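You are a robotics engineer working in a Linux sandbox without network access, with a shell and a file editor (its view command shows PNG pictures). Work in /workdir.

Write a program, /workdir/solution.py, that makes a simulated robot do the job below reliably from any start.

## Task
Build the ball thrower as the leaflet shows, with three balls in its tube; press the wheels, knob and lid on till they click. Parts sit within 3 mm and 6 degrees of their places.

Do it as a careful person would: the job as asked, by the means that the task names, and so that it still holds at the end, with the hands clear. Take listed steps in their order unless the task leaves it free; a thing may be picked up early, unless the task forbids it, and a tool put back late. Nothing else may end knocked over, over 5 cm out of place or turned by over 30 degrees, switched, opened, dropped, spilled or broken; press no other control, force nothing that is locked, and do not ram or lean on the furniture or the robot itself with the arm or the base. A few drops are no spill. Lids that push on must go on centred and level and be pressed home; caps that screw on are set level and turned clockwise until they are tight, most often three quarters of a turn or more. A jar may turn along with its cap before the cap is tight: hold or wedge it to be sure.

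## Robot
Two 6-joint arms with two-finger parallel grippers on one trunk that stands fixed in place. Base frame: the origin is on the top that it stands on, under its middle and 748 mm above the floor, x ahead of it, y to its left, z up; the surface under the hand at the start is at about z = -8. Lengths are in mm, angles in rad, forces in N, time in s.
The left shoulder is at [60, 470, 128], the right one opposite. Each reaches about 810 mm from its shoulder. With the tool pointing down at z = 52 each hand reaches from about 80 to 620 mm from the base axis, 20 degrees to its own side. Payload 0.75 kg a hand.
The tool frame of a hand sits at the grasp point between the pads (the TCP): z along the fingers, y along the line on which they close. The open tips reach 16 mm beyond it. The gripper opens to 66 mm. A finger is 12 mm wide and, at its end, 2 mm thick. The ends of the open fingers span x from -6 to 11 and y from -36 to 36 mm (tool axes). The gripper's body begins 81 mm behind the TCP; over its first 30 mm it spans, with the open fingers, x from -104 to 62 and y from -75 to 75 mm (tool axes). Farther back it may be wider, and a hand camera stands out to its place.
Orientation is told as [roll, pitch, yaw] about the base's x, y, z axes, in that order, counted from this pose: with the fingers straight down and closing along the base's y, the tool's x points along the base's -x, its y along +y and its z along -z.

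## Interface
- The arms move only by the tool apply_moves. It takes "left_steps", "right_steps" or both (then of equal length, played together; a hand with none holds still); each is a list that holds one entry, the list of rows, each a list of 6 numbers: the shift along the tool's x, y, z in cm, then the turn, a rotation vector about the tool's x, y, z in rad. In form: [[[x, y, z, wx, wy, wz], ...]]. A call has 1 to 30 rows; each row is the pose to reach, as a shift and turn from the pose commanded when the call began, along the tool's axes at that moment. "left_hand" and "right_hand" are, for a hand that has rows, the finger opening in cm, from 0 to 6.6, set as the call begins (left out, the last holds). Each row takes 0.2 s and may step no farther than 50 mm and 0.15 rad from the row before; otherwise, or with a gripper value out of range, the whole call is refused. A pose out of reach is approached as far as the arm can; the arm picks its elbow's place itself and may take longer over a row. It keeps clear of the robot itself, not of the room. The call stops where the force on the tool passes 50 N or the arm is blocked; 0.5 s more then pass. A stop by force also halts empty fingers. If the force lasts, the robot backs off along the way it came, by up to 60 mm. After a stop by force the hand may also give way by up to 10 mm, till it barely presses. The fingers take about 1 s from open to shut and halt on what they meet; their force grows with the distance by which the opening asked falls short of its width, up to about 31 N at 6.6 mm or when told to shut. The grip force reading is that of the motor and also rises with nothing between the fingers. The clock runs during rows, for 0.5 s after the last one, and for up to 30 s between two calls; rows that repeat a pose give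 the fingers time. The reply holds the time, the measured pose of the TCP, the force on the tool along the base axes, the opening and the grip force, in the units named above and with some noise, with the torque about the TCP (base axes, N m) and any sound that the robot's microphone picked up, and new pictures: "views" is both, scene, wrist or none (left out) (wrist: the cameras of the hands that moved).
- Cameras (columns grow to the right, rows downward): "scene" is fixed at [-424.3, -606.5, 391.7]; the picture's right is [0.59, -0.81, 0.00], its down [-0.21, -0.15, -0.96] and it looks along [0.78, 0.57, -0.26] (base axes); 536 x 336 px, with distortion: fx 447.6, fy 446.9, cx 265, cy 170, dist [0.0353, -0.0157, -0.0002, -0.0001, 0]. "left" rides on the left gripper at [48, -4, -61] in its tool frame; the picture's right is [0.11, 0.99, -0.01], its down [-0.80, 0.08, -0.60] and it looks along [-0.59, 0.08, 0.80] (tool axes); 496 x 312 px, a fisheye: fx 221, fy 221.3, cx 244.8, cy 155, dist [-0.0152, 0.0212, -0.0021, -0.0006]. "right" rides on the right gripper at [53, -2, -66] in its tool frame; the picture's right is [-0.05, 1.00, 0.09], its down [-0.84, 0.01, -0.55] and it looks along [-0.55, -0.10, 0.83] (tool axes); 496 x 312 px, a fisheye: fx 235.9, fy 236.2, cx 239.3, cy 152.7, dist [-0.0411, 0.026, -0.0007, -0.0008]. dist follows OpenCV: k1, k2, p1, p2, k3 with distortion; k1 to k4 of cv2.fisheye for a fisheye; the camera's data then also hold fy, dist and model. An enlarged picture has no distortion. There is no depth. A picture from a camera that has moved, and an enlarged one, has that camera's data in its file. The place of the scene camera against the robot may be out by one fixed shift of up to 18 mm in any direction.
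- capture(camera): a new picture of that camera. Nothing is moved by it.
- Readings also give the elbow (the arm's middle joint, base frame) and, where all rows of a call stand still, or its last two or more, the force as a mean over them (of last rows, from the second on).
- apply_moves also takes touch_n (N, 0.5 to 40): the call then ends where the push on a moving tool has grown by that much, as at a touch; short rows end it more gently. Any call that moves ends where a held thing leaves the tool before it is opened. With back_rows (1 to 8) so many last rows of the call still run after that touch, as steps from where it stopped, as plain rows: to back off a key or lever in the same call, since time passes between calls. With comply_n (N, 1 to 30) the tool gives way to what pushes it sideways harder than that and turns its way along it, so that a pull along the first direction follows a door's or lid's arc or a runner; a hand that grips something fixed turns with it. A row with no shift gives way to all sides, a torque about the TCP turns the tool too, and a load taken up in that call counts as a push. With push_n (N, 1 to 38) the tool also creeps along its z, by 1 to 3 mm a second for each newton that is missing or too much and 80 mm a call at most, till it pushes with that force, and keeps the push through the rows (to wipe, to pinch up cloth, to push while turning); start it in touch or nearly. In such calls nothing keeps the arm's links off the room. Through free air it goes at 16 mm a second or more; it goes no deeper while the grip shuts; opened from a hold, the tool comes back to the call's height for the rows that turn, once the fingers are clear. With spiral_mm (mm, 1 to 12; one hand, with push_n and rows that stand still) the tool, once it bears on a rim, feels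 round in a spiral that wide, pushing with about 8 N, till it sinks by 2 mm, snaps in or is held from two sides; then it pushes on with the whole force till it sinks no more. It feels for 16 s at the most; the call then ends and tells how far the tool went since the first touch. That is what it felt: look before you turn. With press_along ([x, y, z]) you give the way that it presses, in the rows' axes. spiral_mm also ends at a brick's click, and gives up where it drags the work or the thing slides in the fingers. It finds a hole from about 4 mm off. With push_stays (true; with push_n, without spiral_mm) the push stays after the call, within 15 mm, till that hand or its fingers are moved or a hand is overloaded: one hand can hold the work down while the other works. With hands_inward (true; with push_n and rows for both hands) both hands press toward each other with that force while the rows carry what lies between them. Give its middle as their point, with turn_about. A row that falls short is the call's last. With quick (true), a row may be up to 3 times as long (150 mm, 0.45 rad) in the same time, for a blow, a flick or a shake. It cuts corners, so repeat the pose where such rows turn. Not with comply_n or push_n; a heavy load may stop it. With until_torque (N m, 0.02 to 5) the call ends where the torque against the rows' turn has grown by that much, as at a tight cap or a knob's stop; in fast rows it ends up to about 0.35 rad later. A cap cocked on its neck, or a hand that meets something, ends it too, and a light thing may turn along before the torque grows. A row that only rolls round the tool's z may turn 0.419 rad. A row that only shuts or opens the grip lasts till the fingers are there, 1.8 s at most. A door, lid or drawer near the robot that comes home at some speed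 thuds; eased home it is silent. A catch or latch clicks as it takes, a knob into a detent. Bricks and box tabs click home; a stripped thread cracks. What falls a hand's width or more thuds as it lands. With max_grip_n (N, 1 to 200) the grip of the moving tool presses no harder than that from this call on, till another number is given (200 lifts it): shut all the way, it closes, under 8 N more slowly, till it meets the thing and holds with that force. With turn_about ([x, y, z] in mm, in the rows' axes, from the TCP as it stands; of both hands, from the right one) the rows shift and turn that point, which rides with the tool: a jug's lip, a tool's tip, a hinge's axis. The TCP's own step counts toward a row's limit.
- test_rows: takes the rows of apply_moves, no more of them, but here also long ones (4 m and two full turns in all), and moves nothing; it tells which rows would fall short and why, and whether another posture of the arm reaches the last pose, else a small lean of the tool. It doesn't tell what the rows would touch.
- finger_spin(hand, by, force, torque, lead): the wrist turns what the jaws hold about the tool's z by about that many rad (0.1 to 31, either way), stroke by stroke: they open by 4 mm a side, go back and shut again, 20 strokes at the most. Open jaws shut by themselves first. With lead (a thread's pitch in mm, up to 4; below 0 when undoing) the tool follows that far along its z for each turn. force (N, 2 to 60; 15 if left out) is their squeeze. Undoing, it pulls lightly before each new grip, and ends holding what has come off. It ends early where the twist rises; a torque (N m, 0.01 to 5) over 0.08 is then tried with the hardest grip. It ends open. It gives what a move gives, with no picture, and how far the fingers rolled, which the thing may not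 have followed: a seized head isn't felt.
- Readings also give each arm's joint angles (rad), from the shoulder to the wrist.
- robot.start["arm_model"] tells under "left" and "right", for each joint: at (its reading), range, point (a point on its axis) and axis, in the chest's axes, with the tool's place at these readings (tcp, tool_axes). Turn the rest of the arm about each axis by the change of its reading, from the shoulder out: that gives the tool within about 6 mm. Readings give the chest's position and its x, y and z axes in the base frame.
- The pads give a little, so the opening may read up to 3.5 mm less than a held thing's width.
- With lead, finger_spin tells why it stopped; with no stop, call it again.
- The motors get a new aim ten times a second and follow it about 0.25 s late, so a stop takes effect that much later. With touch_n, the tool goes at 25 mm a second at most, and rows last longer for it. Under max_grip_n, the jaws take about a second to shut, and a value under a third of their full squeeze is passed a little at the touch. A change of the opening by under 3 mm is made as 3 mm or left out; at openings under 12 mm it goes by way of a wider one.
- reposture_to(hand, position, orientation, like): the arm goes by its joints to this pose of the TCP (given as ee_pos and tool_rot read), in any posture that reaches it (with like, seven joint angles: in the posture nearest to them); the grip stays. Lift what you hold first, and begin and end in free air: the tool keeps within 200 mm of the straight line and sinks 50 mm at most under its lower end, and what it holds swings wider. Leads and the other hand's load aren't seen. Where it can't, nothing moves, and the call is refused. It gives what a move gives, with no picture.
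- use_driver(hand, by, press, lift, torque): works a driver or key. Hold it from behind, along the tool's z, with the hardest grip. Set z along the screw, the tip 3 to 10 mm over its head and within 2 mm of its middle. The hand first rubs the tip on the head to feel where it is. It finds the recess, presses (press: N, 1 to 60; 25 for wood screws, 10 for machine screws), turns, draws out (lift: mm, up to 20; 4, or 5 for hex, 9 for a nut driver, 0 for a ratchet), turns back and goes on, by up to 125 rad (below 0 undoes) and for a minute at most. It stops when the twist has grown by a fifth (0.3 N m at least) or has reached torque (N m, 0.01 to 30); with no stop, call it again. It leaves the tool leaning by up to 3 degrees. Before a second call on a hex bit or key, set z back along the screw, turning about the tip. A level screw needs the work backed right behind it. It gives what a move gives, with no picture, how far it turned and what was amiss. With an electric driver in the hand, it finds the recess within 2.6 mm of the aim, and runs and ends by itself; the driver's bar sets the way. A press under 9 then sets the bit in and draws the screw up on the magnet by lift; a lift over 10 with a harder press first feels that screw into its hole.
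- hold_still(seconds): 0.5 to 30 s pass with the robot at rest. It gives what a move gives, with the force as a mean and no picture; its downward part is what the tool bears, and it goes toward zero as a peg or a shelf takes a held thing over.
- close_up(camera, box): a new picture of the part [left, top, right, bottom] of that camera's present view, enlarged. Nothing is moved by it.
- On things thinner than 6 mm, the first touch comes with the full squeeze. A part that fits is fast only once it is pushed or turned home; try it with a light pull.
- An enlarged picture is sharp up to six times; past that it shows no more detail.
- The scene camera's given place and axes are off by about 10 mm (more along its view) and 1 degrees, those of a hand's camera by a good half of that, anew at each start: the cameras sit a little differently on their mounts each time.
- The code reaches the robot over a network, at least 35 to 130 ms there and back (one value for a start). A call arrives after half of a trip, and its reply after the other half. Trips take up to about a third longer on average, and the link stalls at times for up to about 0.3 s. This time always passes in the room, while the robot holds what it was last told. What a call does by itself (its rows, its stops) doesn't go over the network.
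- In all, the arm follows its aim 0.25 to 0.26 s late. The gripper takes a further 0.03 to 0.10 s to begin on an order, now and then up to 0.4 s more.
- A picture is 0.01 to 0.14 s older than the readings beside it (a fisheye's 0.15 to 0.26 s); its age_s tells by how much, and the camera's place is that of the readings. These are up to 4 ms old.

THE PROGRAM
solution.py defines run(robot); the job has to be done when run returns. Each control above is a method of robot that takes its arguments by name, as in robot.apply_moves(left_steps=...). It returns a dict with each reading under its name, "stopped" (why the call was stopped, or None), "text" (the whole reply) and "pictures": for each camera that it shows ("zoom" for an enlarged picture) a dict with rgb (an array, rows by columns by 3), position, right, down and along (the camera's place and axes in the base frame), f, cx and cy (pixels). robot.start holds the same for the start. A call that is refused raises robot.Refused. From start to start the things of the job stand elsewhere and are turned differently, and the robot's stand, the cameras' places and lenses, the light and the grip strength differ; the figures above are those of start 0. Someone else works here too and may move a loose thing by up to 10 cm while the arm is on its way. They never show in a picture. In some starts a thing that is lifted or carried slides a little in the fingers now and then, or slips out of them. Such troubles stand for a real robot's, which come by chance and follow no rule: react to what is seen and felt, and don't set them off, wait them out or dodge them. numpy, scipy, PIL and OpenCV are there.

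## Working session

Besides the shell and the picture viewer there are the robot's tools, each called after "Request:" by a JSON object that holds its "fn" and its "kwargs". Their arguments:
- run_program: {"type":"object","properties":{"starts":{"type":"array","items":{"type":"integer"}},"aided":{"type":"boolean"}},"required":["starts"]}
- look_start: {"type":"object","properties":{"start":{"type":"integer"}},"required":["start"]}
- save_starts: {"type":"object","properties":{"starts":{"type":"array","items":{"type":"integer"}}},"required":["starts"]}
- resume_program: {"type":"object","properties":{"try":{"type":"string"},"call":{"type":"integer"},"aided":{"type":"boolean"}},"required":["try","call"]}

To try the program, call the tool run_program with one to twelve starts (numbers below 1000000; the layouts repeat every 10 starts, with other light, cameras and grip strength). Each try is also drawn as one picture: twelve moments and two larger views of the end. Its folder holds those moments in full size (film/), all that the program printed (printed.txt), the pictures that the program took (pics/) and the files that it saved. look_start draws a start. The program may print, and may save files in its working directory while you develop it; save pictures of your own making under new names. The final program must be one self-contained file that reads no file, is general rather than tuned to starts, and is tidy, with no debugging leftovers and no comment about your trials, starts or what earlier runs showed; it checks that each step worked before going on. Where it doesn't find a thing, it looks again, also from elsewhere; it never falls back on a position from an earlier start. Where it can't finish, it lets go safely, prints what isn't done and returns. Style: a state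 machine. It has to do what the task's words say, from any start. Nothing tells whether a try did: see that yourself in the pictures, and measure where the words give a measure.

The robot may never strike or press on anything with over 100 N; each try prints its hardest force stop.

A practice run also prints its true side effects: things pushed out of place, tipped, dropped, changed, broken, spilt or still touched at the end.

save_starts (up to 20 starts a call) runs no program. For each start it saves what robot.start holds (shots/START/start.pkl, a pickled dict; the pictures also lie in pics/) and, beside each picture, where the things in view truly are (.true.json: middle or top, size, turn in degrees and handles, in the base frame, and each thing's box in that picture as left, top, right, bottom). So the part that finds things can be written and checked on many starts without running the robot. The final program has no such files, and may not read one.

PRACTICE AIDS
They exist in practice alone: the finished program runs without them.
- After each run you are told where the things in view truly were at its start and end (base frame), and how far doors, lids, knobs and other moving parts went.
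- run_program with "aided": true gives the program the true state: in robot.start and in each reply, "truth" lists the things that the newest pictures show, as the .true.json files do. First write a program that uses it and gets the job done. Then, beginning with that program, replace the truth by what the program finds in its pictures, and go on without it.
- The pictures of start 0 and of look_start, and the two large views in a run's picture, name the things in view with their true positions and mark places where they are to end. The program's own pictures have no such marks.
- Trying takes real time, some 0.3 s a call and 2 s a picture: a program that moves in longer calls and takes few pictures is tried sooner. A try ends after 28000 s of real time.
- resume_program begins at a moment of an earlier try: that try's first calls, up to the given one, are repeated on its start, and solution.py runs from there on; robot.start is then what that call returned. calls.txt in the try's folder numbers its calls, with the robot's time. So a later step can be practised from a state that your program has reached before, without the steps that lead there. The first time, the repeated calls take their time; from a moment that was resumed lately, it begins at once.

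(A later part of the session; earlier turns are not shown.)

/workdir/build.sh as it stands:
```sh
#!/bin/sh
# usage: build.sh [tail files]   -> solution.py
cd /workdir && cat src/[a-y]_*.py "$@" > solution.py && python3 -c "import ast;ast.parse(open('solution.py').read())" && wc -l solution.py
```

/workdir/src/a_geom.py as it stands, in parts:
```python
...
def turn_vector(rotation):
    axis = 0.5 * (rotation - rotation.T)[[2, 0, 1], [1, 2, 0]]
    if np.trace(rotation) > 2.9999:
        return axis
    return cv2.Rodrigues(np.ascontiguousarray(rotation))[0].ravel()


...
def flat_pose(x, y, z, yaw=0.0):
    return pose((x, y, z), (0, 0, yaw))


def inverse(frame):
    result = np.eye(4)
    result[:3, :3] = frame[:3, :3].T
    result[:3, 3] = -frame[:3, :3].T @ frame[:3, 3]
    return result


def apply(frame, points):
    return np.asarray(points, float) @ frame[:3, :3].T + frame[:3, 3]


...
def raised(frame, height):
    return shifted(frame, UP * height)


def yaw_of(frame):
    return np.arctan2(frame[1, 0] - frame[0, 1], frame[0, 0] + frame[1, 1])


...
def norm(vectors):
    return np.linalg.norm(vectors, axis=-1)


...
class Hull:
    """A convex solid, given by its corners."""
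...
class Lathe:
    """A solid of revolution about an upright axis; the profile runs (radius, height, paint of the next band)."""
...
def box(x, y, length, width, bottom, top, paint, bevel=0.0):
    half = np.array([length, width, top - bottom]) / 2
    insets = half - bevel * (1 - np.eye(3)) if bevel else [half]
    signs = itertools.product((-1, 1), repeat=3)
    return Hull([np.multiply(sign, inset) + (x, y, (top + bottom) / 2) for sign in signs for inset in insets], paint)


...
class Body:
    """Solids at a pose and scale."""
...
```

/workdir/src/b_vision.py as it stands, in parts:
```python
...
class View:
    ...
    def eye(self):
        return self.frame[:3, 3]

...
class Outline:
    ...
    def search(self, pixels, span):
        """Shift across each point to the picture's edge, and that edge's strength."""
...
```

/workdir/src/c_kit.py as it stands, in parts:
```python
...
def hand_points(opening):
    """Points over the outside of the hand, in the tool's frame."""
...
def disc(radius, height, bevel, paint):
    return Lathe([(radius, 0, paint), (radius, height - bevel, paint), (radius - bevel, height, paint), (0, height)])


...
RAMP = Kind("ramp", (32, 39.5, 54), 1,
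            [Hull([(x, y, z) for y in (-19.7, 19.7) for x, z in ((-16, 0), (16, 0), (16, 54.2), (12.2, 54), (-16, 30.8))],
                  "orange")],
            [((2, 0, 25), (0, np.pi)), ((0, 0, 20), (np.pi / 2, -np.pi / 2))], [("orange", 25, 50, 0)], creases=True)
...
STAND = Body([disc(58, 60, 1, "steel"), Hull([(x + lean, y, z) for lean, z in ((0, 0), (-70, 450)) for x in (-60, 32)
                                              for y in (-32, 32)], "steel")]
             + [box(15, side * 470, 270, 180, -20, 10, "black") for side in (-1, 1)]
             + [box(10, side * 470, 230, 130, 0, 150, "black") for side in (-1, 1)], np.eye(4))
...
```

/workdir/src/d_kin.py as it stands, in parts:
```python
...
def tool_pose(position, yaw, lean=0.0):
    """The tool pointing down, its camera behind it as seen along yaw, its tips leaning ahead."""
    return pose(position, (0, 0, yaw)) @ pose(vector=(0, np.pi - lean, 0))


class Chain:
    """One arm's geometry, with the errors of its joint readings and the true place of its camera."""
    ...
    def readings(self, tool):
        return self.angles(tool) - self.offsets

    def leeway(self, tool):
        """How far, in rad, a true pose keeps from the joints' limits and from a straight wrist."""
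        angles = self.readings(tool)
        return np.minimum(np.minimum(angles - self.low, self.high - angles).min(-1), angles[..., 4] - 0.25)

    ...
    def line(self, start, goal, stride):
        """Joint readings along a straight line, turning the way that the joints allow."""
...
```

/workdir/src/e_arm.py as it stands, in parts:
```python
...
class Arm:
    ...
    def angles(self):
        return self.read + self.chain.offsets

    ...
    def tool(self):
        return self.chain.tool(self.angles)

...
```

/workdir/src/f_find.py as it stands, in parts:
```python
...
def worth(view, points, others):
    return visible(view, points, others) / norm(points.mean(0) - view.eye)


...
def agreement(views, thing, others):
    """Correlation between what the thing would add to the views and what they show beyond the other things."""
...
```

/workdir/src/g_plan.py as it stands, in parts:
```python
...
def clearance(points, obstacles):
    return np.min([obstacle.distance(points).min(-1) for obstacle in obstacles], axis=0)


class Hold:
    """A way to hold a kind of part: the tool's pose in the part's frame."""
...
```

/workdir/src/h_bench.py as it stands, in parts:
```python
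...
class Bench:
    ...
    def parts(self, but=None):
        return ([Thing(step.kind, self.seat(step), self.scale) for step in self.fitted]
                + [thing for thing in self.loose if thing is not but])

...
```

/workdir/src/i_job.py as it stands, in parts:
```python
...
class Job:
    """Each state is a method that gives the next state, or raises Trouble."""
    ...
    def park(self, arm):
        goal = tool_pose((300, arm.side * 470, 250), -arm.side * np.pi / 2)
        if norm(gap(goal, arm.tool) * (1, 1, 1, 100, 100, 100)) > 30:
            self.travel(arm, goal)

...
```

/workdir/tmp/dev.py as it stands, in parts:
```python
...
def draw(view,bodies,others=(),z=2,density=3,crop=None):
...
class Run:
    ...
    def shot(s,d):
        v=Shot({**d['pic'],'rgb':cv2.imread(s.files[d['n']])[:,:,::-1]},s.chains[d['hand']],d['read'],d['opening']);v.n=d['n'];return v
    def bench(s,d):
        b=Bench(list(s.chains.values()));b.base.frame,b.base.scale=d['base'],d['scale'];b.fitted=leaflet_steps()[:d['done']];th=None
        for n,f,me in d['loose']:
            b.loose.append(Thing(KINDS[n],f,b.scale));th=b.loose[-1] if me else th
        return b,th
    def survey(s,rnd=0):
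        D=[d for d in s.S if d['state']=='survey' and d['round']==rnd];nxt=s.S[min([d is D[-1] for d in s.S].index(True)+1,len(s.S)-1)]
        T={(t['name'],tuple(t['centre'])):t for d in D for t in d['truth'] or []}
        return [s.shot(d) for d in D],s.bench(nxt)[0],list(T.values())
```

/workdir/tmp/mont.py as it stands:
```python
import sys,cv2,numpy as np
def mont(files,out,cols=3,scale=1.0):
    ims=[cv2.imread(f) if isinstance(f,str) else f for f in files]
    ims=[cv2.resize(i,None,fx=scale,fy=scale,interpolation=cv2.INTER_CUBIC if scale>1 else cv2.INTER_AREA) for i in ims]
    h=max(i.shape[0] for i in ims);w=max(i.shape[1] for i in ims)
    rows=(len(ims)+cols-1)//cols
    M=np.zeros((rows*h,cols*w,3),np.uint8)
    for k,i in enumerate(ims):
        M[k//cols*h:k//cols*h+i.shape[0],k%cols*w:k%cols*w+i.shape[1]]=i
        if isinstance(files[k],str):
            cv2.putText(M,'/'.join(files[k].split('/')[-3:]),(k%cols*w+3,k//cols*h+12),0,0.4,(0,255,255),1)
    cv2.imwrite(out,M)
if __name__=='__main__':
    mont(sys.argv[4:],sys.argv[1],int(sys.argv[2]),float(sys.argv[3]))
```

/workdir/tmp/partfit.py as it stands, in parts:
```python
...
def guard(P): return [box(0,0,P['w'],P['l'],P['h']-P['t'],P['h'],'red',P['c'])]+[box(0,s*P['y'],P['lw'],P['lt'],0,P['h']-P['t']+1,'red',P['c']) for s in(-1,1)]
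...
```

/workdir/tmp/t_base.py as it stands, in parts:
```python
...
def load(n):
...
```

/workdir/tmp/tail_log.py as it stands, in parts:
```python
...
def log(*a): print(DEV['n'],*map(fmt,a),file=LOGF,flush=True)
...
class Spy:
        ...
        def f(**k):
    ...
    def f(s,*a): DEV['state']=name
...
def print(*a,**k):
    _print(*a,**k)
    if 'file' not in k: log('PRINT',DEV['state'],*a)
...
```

View /workdir/tmp/m.png

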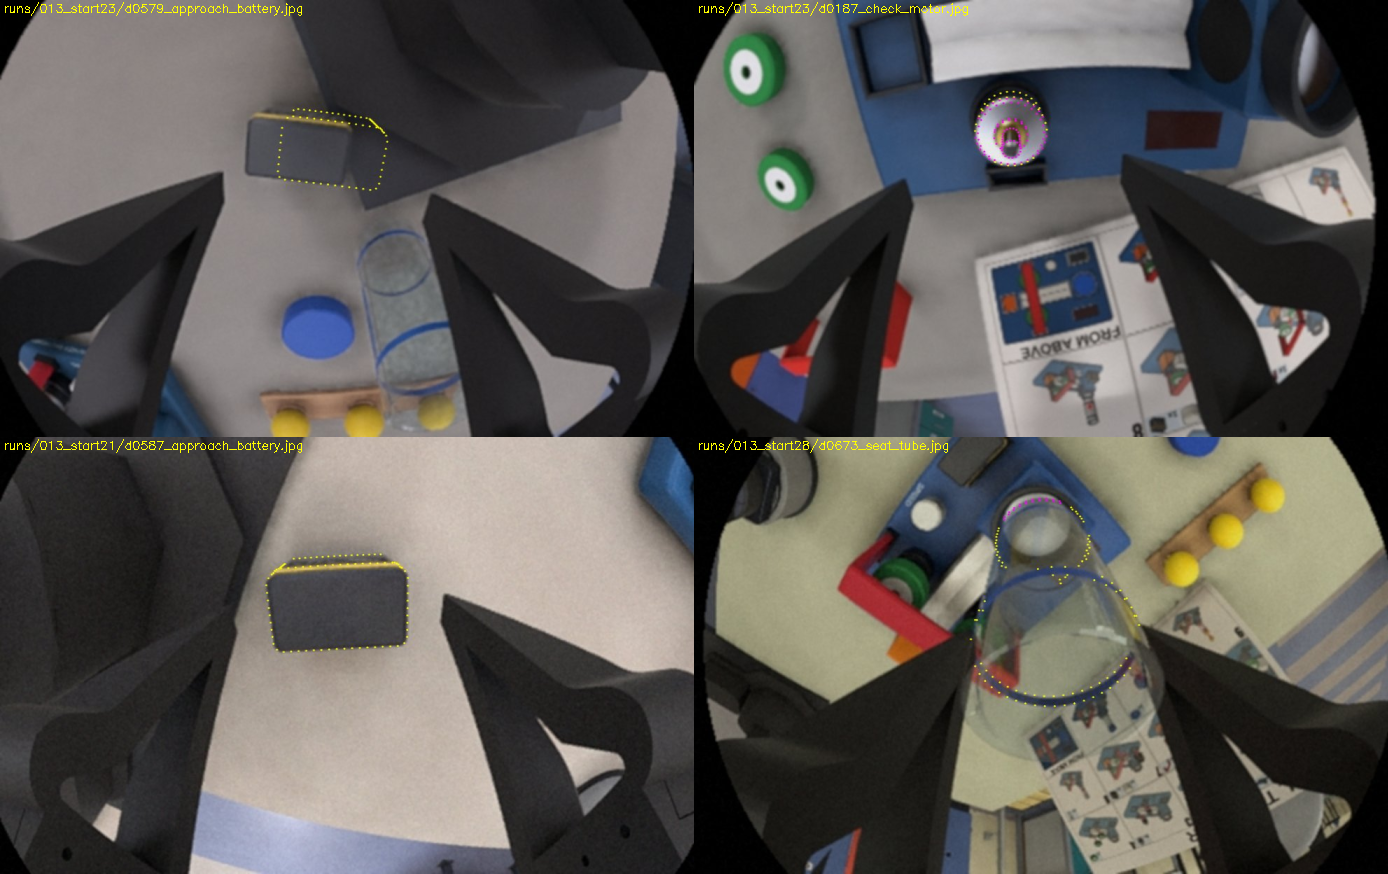

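```bash
cd /workdir && cat > tmp/tail_probe.py <<'E'


import pickle,time
def run(robot):
    job=Job(robot);out=[];rng=np.random.default_rng(int(abs(robot.start['left_ee_pos'][0])*10));t0=time.time()
    for a in job.arms: job.park(a)
    n=0
    while time.time()-t0<330:
        arm=job.arms[n%2];c=arm.chain
        if n%4<3 or 1:
            r=rng.uniform(95,240);a=rng.uniform(-1.7,.6)*arm.side;p=np.r_[c.shoulder[:2]+r*np.array([np.cos(a),np.sin(a)]),0]
        if n%10>=8: p=np.array([rng.uniform(40,170),arm.side*rng.uniform(-60,200),0]);a=np.arctan2(*(p-c.shoulder)[1::-1])
        yaw=a+rng.uniform(-2.8,2.8);lean=rng.uniform(-.7,.7);g=tool_pose(p,yaw,lean)
        if min(c.leeway(g),c.leeway(raised(g,40)))<.05: continue
        h=200
        while c.leeway(raised(g,h))<.03: h-=20
        path=list(c.line(arm.tool,raised(g,h),60))[::-4][::-1]+[c.readings(g)]
        o=inverse(c.tool(arm.aim));rows=[np.r_[(o@c.tool(q))[:3,3]/10,turn_vector((o@c.tool(q))[:3,:3])].tolist() for q in path]
        try: r=robot.test_rows(**{arm.hand+'_steps':[rows]})
        except robot.Refused as e: r={'text':'REF '+str(e)}
        if n<1: print(r)
        out.append((arm.hand,g,h,len(rows),r['text']));n+=1
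    pickle.dump((out,dict(robot.start)),open('log.pkl','wb'));print(n)
E
./build.sh tmp/tail_probe.py
cat > tmp/t3.py <<'E'
from dev import *
R=Run('013_start20');d=[d for d in R.S if d['round']==3][1];b,_=R.bench(d);th=[t for t in b.loose if t.kind is RAMP][0];print(th.middle,np.degrees(yaw_of(th.frame)))
c=R.chains['left'];print(c.low,c.high,c.shoulder,c.upper,c.fore,c.wrist)
for point,yaws in RAMP.grips:
  for yaw in yaws:
    for lean in (-.62,-.36,-.12,.12,.36,.62):
        h=Hold(RAMP,b.scale,point,yaw,lean);T=th.frame@h.frame;P=apply(T,hand_points(h.opening))
        print('%.1f %.2f'%(yaw,lean),'%.2f %.2f'%(c.leeway(T),c.leeway(raised(T,40))),c.readings(T),'stand %.0f'%clearance(P,[STAND]),'parts %.0f'%clearance(P,[t.bulk for t in b.parts(but=th)]))
R=Run('013_start23')
for d in R.S:
    if d['state']=='approach' and d['done']==8: print([ (f[:3,3],np.degrees(yaw_of(f)).round()) for n,f,me in d['loose'] if me],d['read'],[t['centre'] for t in d['truth'] if 'battery' in t['name']])
print(d['offsets'])
E
cd tmp; python3 t3.py
```

```text
1501 solution.py
[185.5  430.42  21.25] 16.047382607965897
[-3.05 -1.62  0.2  -3.05 -1.84 -3.05] [3.05 1.42 2.91 3.05 2.2  3.05] [ 60. 470. 128.] 305.88795334239626 300.08645420944947 199.72693859367092
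0.0 -0.62 0.64 0.68 [-0.04  0.22  2.28 -0.13  1.25 -0.21] stand 20 parts -24
0.0 -0.36 0.51 0.58 [-0.11 -0.01  2.4  -0.09  1.08 -0.3 ] stand 21 parts -16
0.0 -0.12 0.40 0.48 [-0.22 -0.22  2.52 -0.02  0.94 -0.46] stand 5 parts -2
0.0 0.12 0.28 0.38 [-0.43 -0.42  2.63  0.15  0.83 -0.77] stand -10 parts 4
0.0 0.36 0.18 0.28 [-0.81 -0.55  2.74  0.48  0.83 -1.36] stand -27 parts 11
0.0 0.62 0.10 0.20 [-1.42 -0.47  2.82  0.79  1.02 -2.17] stand -48 parts 29
3.1 -0.62 0.09 0.19 [-1.44 -0.46  2.82  0.79  1.02  0.94] stand -50 parts 29
3.1 -0.36 0.17 0.28 [-0.83 -0.56  2.74  0.48  0.83  1.76] stand -29 parts 17
3.1 -0.12 0.28 0.38 [-0.44 -0.42  2.64  0.15  0.83  2.36] stand -23 parts 9
3.1 0.12 0.38 0.39 [-0.23 -0.22  2.52 -0.02  0.95  2.68] stand -19 parts -1
3.1 0.36 0.22 0.24 [-0.11 -0.01  2.4  -0.1   1.09  2.84] stand 1 parts -14
3.1 0.62 0.12 0.15 [-0.04  0.21  2.28 -0.13  1.25  2.93] stand 21 parts -21
1.6 -0.62 0.22 0.29 [ 0.69 -0.16  2.69 -0.63  1.   -0.68] stand -34 parts 29
1.6 -0.36 0.23 0.32 [ 0.28 -0.36  2.68 -0.42  0.88 -1.26] stand -32 parts 21
1.6 -0.12 0.28 0.38 [-0.14 -0.36  2.63 -0.1   0.83 -1.89] stand -25 parts 9
1.6 0.12 0.36 0.44 [-0.46 -0.24  2.55  0.16  0.9  -2.38] stand -18 parts -8
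1.6 0.36 0.38 0.44 [-0.66 -0.05  2.46  0.3   1.03 -2.67] stand 2 parts -13
1.6 0.62 0.21 0.27 [-0.79  0.17  2.36  0.36  1.18 -2.85] stand 6 parts -13
-1.6 -0.62 0.56 0.60 [-0.79  0.18  2.35  0.36  1.18  0.29] stand 6 parts -12
-1.6 -0.36 0.45 0.52 [-0.67 -0.04  2.46  0.3   1.02  0.46] stand 3 parts -14
-1.6 -0.12 0.36 0.45 [-0.47 -0.23  2.55  0.16  0.9   0.75] stand -17 parts -8
-1.6 0.12 0.29 0.38 [-0.15 -0.36  2.63 -0.1   0.83  1.23] stand -25 parts 7
-1.6 0.36 0.23 0.33 [ 0.26 -0.36  2.68 -0.42  0.88  1.87] stand -31 parts 12
-1.6 0.62 0.22 0.29 [ 0.67 -0.17  2.69 -0.63  1.    2.45] stand -35 parts 27
[(array([118.47, 356.22,  -6.15]), np.float64(-117.0))] [-0.98 -0.46  2.37 -0.1   1.32 -0.5 ] [[112.0, 345.0, 19.0]]
[(array([119.67, 362.45,  -5.25]), np.float64(-104.0))] [-1.39 -0.2   2.28  0.18  1.48  0.35] [[112.0, 345.0, 19.0]]
[(array([112.33, 345.19,  -6.88]), np.float64(-117.0))] [-1.06 -0.43  2.35 -0.09  1.3  -0.57] [[112.0, 345.0, 19.0]]
[(array([112.43, 345.63,  -6.06]), np.float64(-118.0))] [-1.07 -0.43  2.35 -0.09  1.3  -0.57] [[112.0, 345.0, 19.0]]
[(array([112.24, 345.18,  -6.08]), np.float64(-118.0))] [-1.07 -0.43  2.35 -0.09  1.3  -0.57] [[112.0, 345.0, 19.0]]
[(array([112.66, 345.06,  -6.72]), np.float64(-118.0))] [-1.06 -0.41  2.35 -0.09  1.3  -0.55] [[112.0, 345.0, 19.0]]
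[-0.01  0.    0.    0.03  0.01  0.  ]
```

Request:
{"fn": "run_program", "kwargs": {"starts": [20,21], "aided": true}}

```text
start 20: the program ran to its end; ended at 297 s after 2178 calls; force stops 0; side effects: none; picture: runs/014_start20/film.png
truly, at the start (base frame, mm): thrower base middle [305.0, 43.0, 60.0], turned -91.0 degrees; white ball chute middle [82.0, 229.0, 13.0], turned -42.0 degrees; wheel motor middle [155.0, -180.0, 24.0], turned -113.0 degrees; wheel motor middle [172.0, -280.0, 24.0], turned -99.0 degrees; orange ramp middle [189.0, 434.0, 21.0], turned 17.0 degrees; red wheel guard middle [493.0, -216.0, 39.0], turned -19.0 degrees; battery pack middle [387.0, -252.0, 20.0], turned -168.0 degrees; clear feed tube middle [263.0, 400.0, 62.0], turned -96.0 degrees; yellow practice ball middle [414.0, 379.0, 22.0], turned 27.0 degrees; yellow practice ball middle [405.0, 338.0, 24.0], turned 119.0 degrees; yellow practice ball middle [382.0, 274.0, 24.0], turned -115.0 degrees; green throwing wheel middle [273.0, -229.0, 2.0], turned -109.0 degrees; green throwing wheel middle [392.0, -186.0, 2.0], turned -106.0 degrees; white speed knob middle [171.0, 237.0, 3.0], turned -53.0 degrees; blue tube lid middle [247.0, 286.0, 2.0], turned -75.0 degrees; leaflet middle [563.0, 123.0, 117.0], turned -96.0 degrees
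truly, at the end (base frame, mm): thrower base middle [305.0, 43.0, 60.0], turned -91.0 degrees; white ball chute middle [82.0, 229.0, 13.0], turned -42.0 degrees; wheel motor middle [155.0, -180.0, 24.0], turned -113.0 degrees; wheel motor middle [172.0, -280.0, 24.0], turned -99.0 degrees; orange ramp middle [189.0, 434.0, 21.0], turned 17.0 degrees; red wheel guard middle [493.0, -216.0, 39.0], turned -19.0 degrees; battery pack middle [387.0, -252.0, 20.0], turned -168.0 degrees; clear feed tube middle [263.0, 400.0, 62.0], turned -96.0 degrees; yellow practice ball middle [414.0, 379.0, 22.0], turned 27.0 degrees; yellow practice ball middle [405.0, 338.0, 24.0], turned 119.0 degrees; yellow practice ball middle [382.0, 274.0, 24.0], turned -115.0 degrees; green throwing wheel middle [273.0, -229.0, 2.0], turned -109.0 degrees; green throwing wheel middle [392.0, -186.0, 2.0], turned -106.0 degrees; white speed knob middle [171.0, 237.0, 3.0], turned -53.0 degrees; blue tube lid middle [247.0, 286.0, 2.0], turned -75.0 degrees; ball holder middle [405.0, 338.0, -1.0], turned -110.0 degrees
pose from here)", 'left hand would fall short': "row 5 (row 5: the arm would meet the robot's body; short by 111.0 mm and 0.0 rad; no clear posture reaches the last pose from here)", 'truth': [{'name': 'thrower base', 'centre': [305.0, 43.0, 60.0], 'size': [288.0, 214.0, 135.0], 'yaw': -91.0, 'tilt': 0, 'foot_top_z': [-8.0, 127.0]}, {'name': 'white ball chute', 'centre': [82.0, 229.0, 13.0], 'size': [128.0, 36.0, 42.0], 'yaw': -42.0, 'tilt': 0, 'foot_top_z': [-8.0, 34.0]}, {'name': 'wheel motor', 'centre': [155.0, -180.0, 24.0], 'size': [36.0, 36.0, 64.0], 'yaw': -113.0, 'tilt': 0, 'foot_top_z': [-8.0, 56.0]}, {'name': 'wheel motor', 'centre': [172.0, -280.0, 24.0], 'size': [36.0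, 36.0, 64.0], 'yaw': -99.0, 'tilt': 0, 'foot_top_z': [-8.0, 56.0]}, {'name': 'orange ramp', 'centre': [189.0, 434.0, 21.0], 'size': [34.0, 43.0, 58.0], 'yaw': 17.0, 'tilt': 0, 'foot_top_z': [-8.0, 50.0]}, {'name': 'red wheel guard', 'centre': [493.0, -216.0, 39.0], 'size': [32.0, 194.0, 93.0], 'yaw': -19.0, 'tilt': 0, 'foot_top_z': [-8.0, 85.0]}, {'name': 'battery pack', 'centre': [387.0, -252.0, 20.0], 'size': [51.0, 30.0, 56.0], 'yaw': -168.0, 'tilt': 0, 'foot_top_z': [-8.0, 48.0]}, {'name': 'clear feed tube', 'centre': [263.0, 400.0, 62.0], 'size': [52.0, 52.0, 139.0], 'yaw': -96.0, 'tilt': 0, 'foot_top_z': [-8.0, 131.0]}, {'name': 'yellow practice ball', 'centre': [414.0, 379.0, 22.0], 'size': [43.0, 43.0, 43.0], 'yaw': 27.0, 'tilt': 6, 'foot_top_z': [-2.0, 47.0]}, {'name': 'yellow practice ball', 'centre': [405.0, 338.0, 24.0], 'size': [43.0, 43.0, 43.0], 'yaw': 119.0, 'tilt': 0, 'foot_top_z': [2.0, 45.0]}, {'name': 'yellow practice ball', 'centre': [382.0, 274.0, 24.0], 'size': [43.0, 43.0, 43.0], 'yaw': -115.0, 'tilt': 0, 'foot_top_z': [2.0, 45.0]}, {'name': 'green throwing wheel', 'centre': [273.0, -229.0, 2.0], 'size': [60.0, 60.0, 19.0], 'yaw': -109.0, 'tilt': 0, 'foot_top_z': [-8.0, 11.0]}, {'name': 'green throwing wheel', 'centre': [392.0, -186.0, 2.0], 'size': [60.0, 60.0, 19.0], 'yaw': -106.0, 'tilt': 0, 'foot_top_z': [-8.0, 11.0]}, {'name': 'white speed knob', 'centre': [171.0, 237.0, 3.0], 'size': [30.0, 30.0, 21.0], 'yaw': -53.0, 'tilt': 0, 'foot_top_z': [-8.0, 14.0]}, {'name': 'blue tube lid', 'centre': [247.0, 286.0, 2.0], 'size': [61.0, 61.0, 20.0], 'yaw': -75.0, 'tilt': 0, 'foot_top_z': [-8.0, 12.0]}, {'name': 'ball holder', 'centre': [405.0, 338.0, -1.0], 'size': [189.0, 47.0, 13.0], 'yaw': -110.0, 'tilt': 0, 'foot_top_z': [-8.0, 5.0]}], 'pictures':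 {}}
2174

start 21: the program ran to its end; ended at 213 s after 2647 calls; force stops 0; side effects: none; picture: runs/014_start21/film.png
truly, at the start (base frame, mm): thrower base middle [342.0, 44.0, 62.0], turned -88.0 degrees; white ball chute middle [174.0, 281.0, 16.0], turned -94.0 degrees; wheel motor middle [184.0, -56.0, 27.0], turned -82.0 degrees; wheel motor middle [199.0, -125.0, 27.0], turned -107.0 degrees; orange ramp middle [458.0, -252.0, 24.0], turned -96.0 degrees; red wheel guard middle [543.0, -209.0, 42.0], turned -2.0 degrees; battery pack middle [96.0, 317.0, 23.0], turned -64.0 degrees; clear feed tube middle [261.0, 419.0, 64.0], turned -107.0 degrees; yellow practice ball middle [386.0, 379.0, 28.0], turned -98.0 degrees; yellow practice ball middle [376.0, 310.0, 28.0], turned -101.0 degrees; yellow practice ball middle [367.0, 241.0, 28.0], turned 136.0 degrees; green throwing wheel middle [316.0, -179.0, 5.0], turned -124.0 degrees; green throwing wheel middle [390.0, -149.0, 5.0], turned -76.0 degrees; white speed knob middle [280.0, 263.0, 6.0], turned -99.0 degrees; blue tube lid middle [285.0, 329.0, 6.0], turned -93.0 degrees; ball holder middle [376.0, 310.0, 3.0], turned -98.0 degrees
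truly, at the end (base frame, mm): thrower base middle [342.0, 44.0, 62.0], turned -88.0 degrees; white ball chute middle [174.0, 281.0, 16.0], turned -94.0 degrees; wheel motor middle [184.0, -56.0, 27.0], turned -82.0 degrees; wheel motor middle [199.0, -125.0, 27.0], turned -107.0 degrees; orange ramp middle [458.0, -252.0, 24.0], turned -96.0 degrees; red wheel guard middle [543.0, -209.0, 42.0], turned -2.0 degrees; battery pack middle [96.0, 317.0, 23.0], turned -64.0 degrees; clear feed tube middle [261.0, 419.0, 64.0], turned -107.0 degrees; yellow practice ball middle [386.0, 379.0, 28.0], turned -98.0 degrees; yellow practice ball middle [376.0, 310.0, 28.0], turned -101.0 degrees; yellow practice ball middle [367.0, 241.0, 28.0], turned 136.0 degrees; green throwing wheel middle [316.0, -179.0, 5.0], turned -124.0 degrees; green throwing wheel middle [390.0, -149.0, 5.0], turned -76.0 degrees; white speed knob middle [280.0, 263.0, 6.0], turned -99.0 degrees; blue tube lid middle [285.0, 329.0, 6.0], turned -93.0 degrees; ball holder middle [376.0, 310.0, 3.0], turned -98.0 degrees
ld meet the robot's body; short by 19.0 mm and 0.0 rad; no clear posture reaches the last pose from here; it does with the tool turned by [-0.035, 0.262, 0.0] rad about the base axes)", 'truth': [{'name': 'thrower base', 'centre': [342.0, 44.0, 62.0], 'size': [283.0, 210.0, 132.0], 'yaw': -88.0, 'tilt': 0, 'foot_top_z': [-4.0, 128.0]}, {'name': 'white ball chute', 'centre': [174.0, 281.0, 16.0], 'size': [126.0, 36.0, 41.0], 'yaw': -94.0, 'tilt': 0, 'foot_top_z': [-4.0, 37.0]}, {'name': 'wheel motor', 'centre': [184.0, -56.0, 27.0], 'size': [36.0, 36.0, 63.0], 'yaw': -82.0, 'tilt': 0, 'foot_top_z': [-4.0, 59.0]}, {'name': 'wheel motor', 'centre': [199.0, -125.0, 27.0], 'size': [36.0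, 36.0, 63.0], 'yaw': -107.0, 'tilt': 0, 'foot_top_z': [-4.0, 59.0]}, {'name': 'orange ramp', 'centre': [458.0, -252.0, 24.0], 'size': [34.0, 42.0, 57.0], 'yaw': -96.0, 'tilt': 0, 'foot_top_z': [-4.0, 53.0]}, {'name': 'red wheel guard', 'centre': [543.0, -209.0, 42.0], 'size': [31.0, 191.0, 91.0], 'yaw': -2.0, 'tilt': 0, 'foot_top_z': [-4.0, 87.0]}, {'name': 'battery pack', 'centre': [96.0, 317.0, 23.0], 'size': [50.0, 29.0, 55.0], 'yaw': -64.0, 'tilt': 0, 'foot_top_z': [-4.0, 50.0]}, {'name': 'clear feed tube', 'centre': [261.0, 419.0, 64.0], 'size': [51.0, 51.0, 136.0], 'yaw': -107.0, 'tilt': 0, 'foot_top_z': [-4.0, 132.0]}, {'name': 'yellow practice ball', 'centre': [386.0, 379.0, 28.0], 'size': [42.0, 42.0, 42.0], 'yaw': -98.0, 'tilt': 0, 'foot_top_z': [7.0, 49.0]}, {'name': 'yellow practice ball', 'centre': [376.0, 310.0, 28.0], 'size': [42.0, 42.0, 42.0], 'yaw': -101.0, 'tilt': 0, 'foot_top_z': [7.0, 49.0]}, {'name': 'yellow practice ball', 'centre': [367.0, 241.0, 28.0], 'size': [42.0, 42.0, 42.0], 'yaw': 136.0, 'tilt': 0, 'foot_top_z': [7.0, 49.0]}, {'name': 'green throwing wheel', 'centre': [316.0, -179.0, 5.0], 'size': [59.0, 59.0, 19.0], 'yaw': -124.0, 'tilt': 0, 'foot_top_z': [-4.0, 15.0]}, {'name': 'green throwing wheel', 'centre': [390.0, -149.0, 5.0], 'size': [59.0, 59.0, 19.0], 'yaw': -76.0, 'tilt': 0, 'foot_top_z': [-4.0, 15.0]}, {'name': 'white speed knob', 'centre': [280.0, 263.0, 6.0], 'size': [29.0, 29.0, 21.0], 'yaw': -99.0, 'tilt': 0, 'foot_top_z': [-4.0, 17.0]}, {'name': 'blue tube lid', 'centre': [285.0, 329.0, 6.0], 'size': [60.0, 60.0, 19.0], 'yaw': -93.0, 'tilt': 0, 'foot_top_z': [-4.0, 15.0]}, {'name': 'ball holder', 'centre': [376.0, 310.0, 3.0], 'size': [194.0, 48.0, 14.0], 'yaw': -98.0, 'tilt': 0, 'foot_top_z': [-4.0, 10.0]}], 'pictures':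 {}}
2643
```

```bash
cd /workdir && ./build.sh tmp/tail_log.py; cat > tmp/t4.py <<'E'
from dev import *
import re,collections
D=[]
for n in(20,21):
    out,st=pickle.load(open(f'/workdir/runs/014_start{n}/log.pkl','rb'));D+=out
C=collections.Counter(re.sub(r'[-\d.]+','#',t.replace('right','left'))[:150] for *_,t in D)
for k,v in C.most_common(8): print(v,repr(k))
ch={h:Chain(st,h) for h in('left','right')};F=[]
for hand,g,h,n,t in D:
    rows=re.findall(r'row (\d+)',t)
    if 'short' not in t: F.append((hand,g,0.))
    elif set(rows)=={str(n)} and "robot's body" in t and 'rows' not in t: F.append((hand,g,float(re.search(r'short by ([\d.]+)',t)[1])))
pickle.dump((F,st),open('guard.pkl','wb'));print(len(F),sum(f[2]>0 for f in F))
# lowest height reached by hand points over the plane
im=np.full((2,300,200),260.)
for hand,g,s in F:
    P=apply(raised(g,s),hand_points(66));P[:,1]*=1 if hand=='left' else -1
    for i,p in enumerate(P):
        a,b=int((p[1]+200)/3),int((p[0]+200)/3)
        if 0<=a<300 and 0<=b<200: k=int(i>=40);im[k,a-1:a+2,b-1:b+2]=np.minimum(im[k,a-1:a+2,b-1:b+2],p[2])
o=[]
for k in(0,1):
    v=cv2.resize(cv2.applyColorMap(np.clip((im[k]+20)*255/280,0,255).astype(np.uint8),cv2.COLORMAP_TURBO),None,fx=3,fy=3,interpolation=0)
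    for x in range(-200,400,100): cv2.line(v,(x+200,0),(x+200,900),(255,255,255));cv2.putText(v,str(x),(x+202,12),0,.4,(255,255,255))
    for y in range(-200,700,100): cv2.line(v,(0,y+200),(600,y+200),(255,255,255));cv2.putText(v,str(y),(2,y+212),0,.4,(255,255,255))
    o.append(v)
cv2.imwrite('m.png',np.hstack(o))
E
cd tmp; python3 t4.py
```

```text
1557 solution.py
2177 'every row is in reach'
2062 "left hand would fall short: row # (row #: the arm would meet the robot's body; short by # mm and # rad; no clear posture reaches the last pose from he"
112 'left hand would fall short: row #, # (row #: joint # at its end (# is at the shoulder); short by # mm and # rad; no clear posture reaches the last pos'
89 'left hand would fall short: row #, #, # (row #: joint # at its end (# is at the shoulder); short by # mm and # rad; no clear posture reaches the last '
69 'left hand would fall short: row #, # (row #: joint # at its end (# is at the shoulder); short by # mm and # rad; another posture of the arm reaches th'
59 'left hand would fall short: row #, #, #, # (row #: joint # at its end (# is at the shoulder); short by # mm and # rad; no clear posture reaches the la'
55 'left hand would fall short: row #, #, # (row #: joint # at its end (# is at the shoulder); short by # mm and # rad; another posture of the arm reaches'
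47 "left hand would fall short: row # (row #: the arm would meet the robot's body; short by # mm and # rad; another posture of the arm reaches the last po"
4286 2109
```

View /workdir/tmp/m.png

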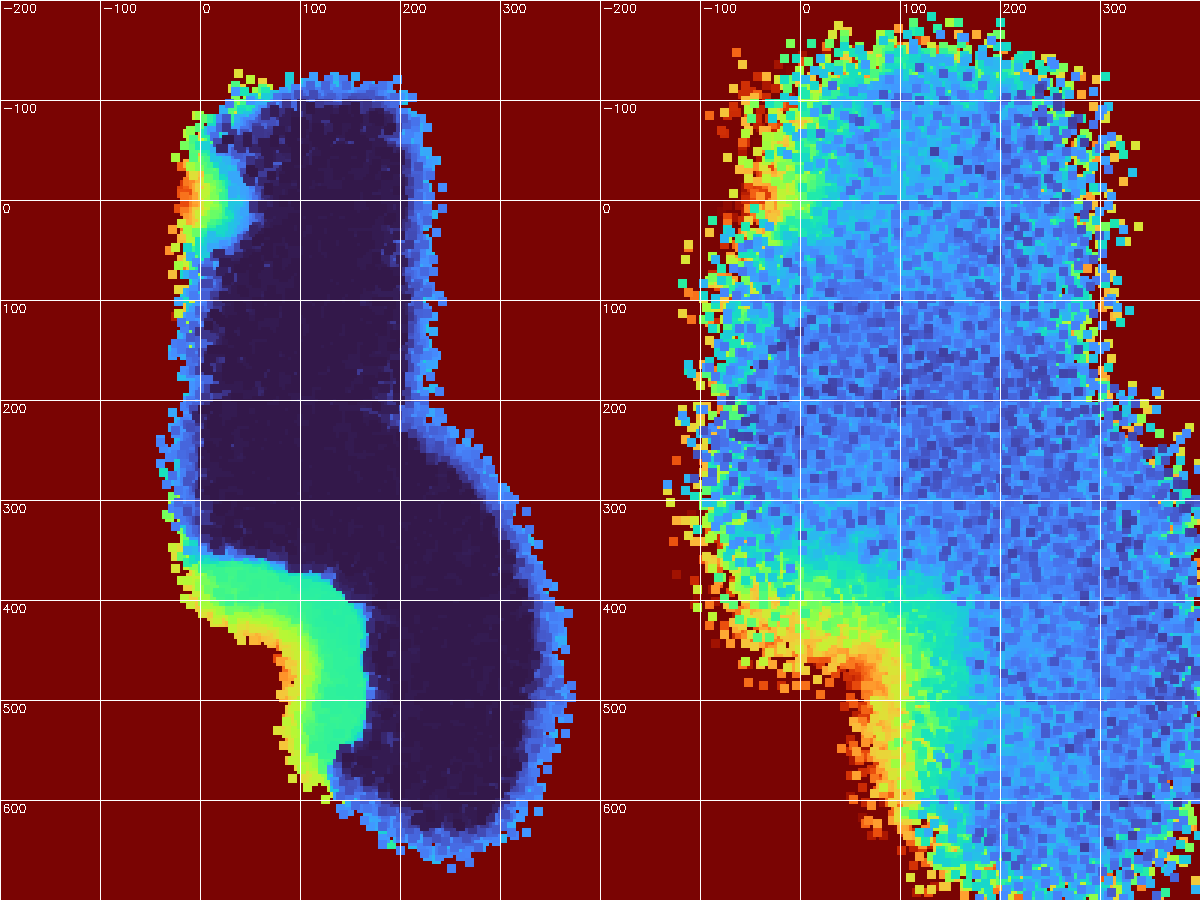

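```bash
cd /workdir
cat > tmp/t5.py <<'E'
from dev import *
import re,collections
D=[]
for n in(20,21):
    out,st=pickle.load(open(f'/workdir/runs/014_start{n}/log.pkl','rb'));D+=out
ch={h:Chain(st,h) for h in('left','right')};k=0
print(collections.Counter(re.search(r'joint (\d)',t)[1] for *_,t in D if 'joint' in t))
for hand,g,h,n,t in D:
    if 'joint' in t:
        k+=1
        if k%50==0: print(hand,h,n,ch[hand].angles(raised(g,h)),t[27:125])
R=Run('013_start23');d=[d for d in R.S if d['n']==724][0];b,th=R.bench(d);v=R.shot(d);th.frame=flat_pose(112.3,345.2,-6,np.radians(-118))
print(agreement([v],th,[b.block]),agreement([v],th,[STAND]))
cv2.imwrite('m.png',draw(v,[th,STAND],z=2))
E
cd tmp; python3 t5.py
```

```text
Counter({'6': 495})
right 200 11 [-0.54 -0.74  2.26  0.54  1.79  1.3 ] : row 10, 11 (row 10: joint 6 at its end (1 is at the shoulder); short by 4.0 mm and 1.344 rad; no
left 200 14 [ 0.16  0.09  1.73  0.32  1.91 -2.63]  row 10, 11, 12, 13, 14 (row 10: joint 6 at its end (1 is at the shoulder); short by 4.0 mm and 1.
right 200 14 [ 0.06 -0.48  2.05 -0.03  1.63  2.73] : row 10, 11, 12, 13, 14 (row 10: joint 6 at its end (1 is at the shoulder); short by 3.0 mm and 1
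right 200 12 [ 0.02 -0.2   1.9  -0.3   1.62  2.12] : row 10, 11, 12 (row 10: joint 6 at its end (1 is at the shoulder); short by 4.0 mm and 1.588 rad
left 200 11 [ 0.02 -0.77  2.19  0.26  1.72 -1.53]  row 10, 11 (row 10: joint 6 at its end (1 is at the shoulder); short by 7.0 mm and 1.92 rad; no c
right 200 12 [ 0.3  -0.32  1.97 -0.15  1.63  2.28] : row 10, 11, 12 (row 10: joint 6 at its end (1 is at the shoulder); short by 2.0 mm and 1.414 rad
right 200 13 [-0.49 -0.36  2.01  0.32  1.41  1.78] : row 10, 11, 12, 13 (row 10: joint 6 at its end (1 is at the shoulder); short by 4.0 mm and 1.798
left 200 12 [-0.49 -0.37  2.04  0.21  1.81 -2.57]  row 10, 11, 12 (row 10: joint 6 at its end (1 is at the shoulder); short by 3.0 mm and 1.222 rad;
left 200 11 [-0.34 -0.49  2.06  0.06  1.61 -2.05]  row 10, 11 (row 10: joint 6 at its end (1 is at the shoulder); short by 2.0 mm and 1.222 rad; no 
0.13781665579113966 0.14049963543552166
```

View /workdir/tmp/m.png

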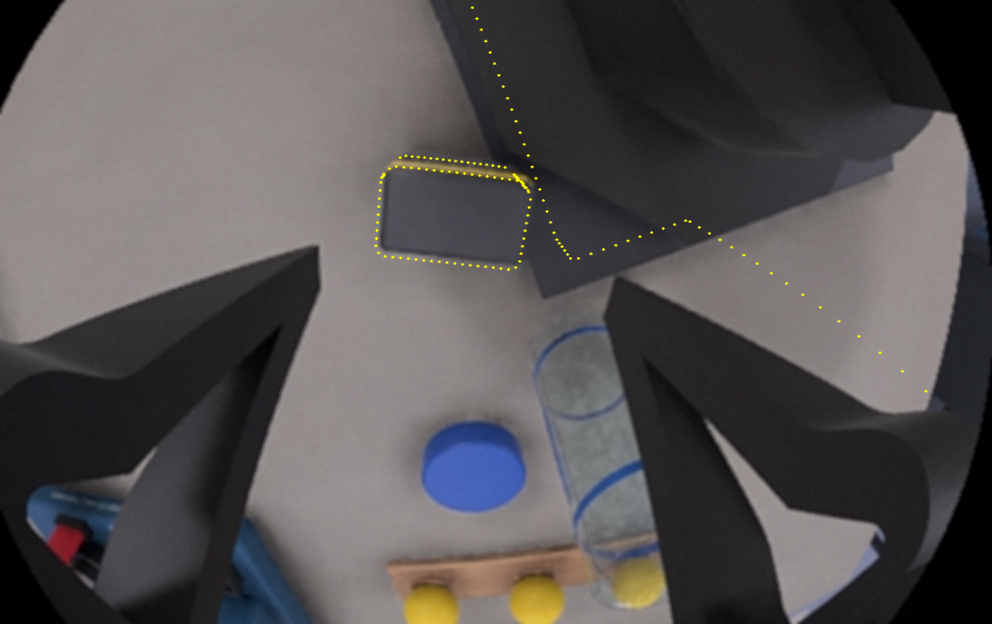

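```bash
cd /workdir && cp -r src old/src_v2 && cat > tmp/ed.py <<'E'
def sub(f,a,b):
    f='/workdir/'+(f if '/' in f else [x for x in __import__('glob').glob('src/*.py',root_dir='/workdir') if x[4]==f][0])
    s=open(f).read(); assert s.count(a)==1,(f,a,s.count(a)); open(f,'w').write(s.replace(a,b))
def between(f,a,b,new):
    f='/workdir/'+(f if '/' in f else [x for x in __import__('glob').glob('src/*.py',root_dir='/workdir') if x[4]==f][0])
    s=open(f).read(); assert s.count(a)==1,(f,a,s.count(a)); i=s.index(a); j=s.index(b,i+1) if b else len(s); open(f,'w').write(s[:i]+new+s[j:])
E
cat > tmp/t6.py <<'E'
from dev import *
R=Run('013_start21');shots,b,T=R.survey()
def stand():
    return Body([disc(58, 60, 1, "steel"), Hull([(x + lean, y, z) for lean, z in ((0, 0), (-70, 450)) for x in (-60, 32) for y in (-32, 32)], "steel")]
      +[s for y in(-470,470) for s in (box(10,y,304,204,-20,2,"black"),box(15,y,235,146,0,68,"black"),Lathe([(52,0,"black"),(52,150,"black"),(0,150)],60,y))],np.eye(4))
S=stand();ims=[]
sh=sorted(shots,key=lambda v:-worth(v,np.array([[160,370,0.],[100,370,0],[160,470,0],[160,-370,0.],[100,-370,0],[160,-470,0]]),()) * norm(v.eye-(140,0,0)))[:3]
ims=[draw(v,[S],z=1.4) for v in sh]
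R=Run('013_start23');d=[d for d in R.S if d['n']==724][0];ims.append(draw(R.shot(d),[S],z=1.4))
cv2.imwrite('m.png',np.vstack([np.hstack(ims[:2]),np.hstack(ims[2:])]))
F,st=pickle.load(open('guard.pkl','rb'))
c=np.array([clearance(apply(raised(g,s),hand_points(66)),[S]) for h,g,s in F]);s=np.array([f[2] for f in F]);cen=np.array([abs(f[1][1,3])<210 for f in F])
for m in(cen,~cen): print(np.percentile(c[m&(s>0)],[1,10,50,90,99]),np.percentile(c[m&(s==0)],[0,1,10]))
E
cd tmp; python3 t6.py
```

```text
[-30.21 -24.72 -11.51  -3.7    5.95] [-22.86 -11.95  -0.57]
[-9.25 -0.79 14.88 26.11 33.45] [-10.91  -3.63  13.16]
```

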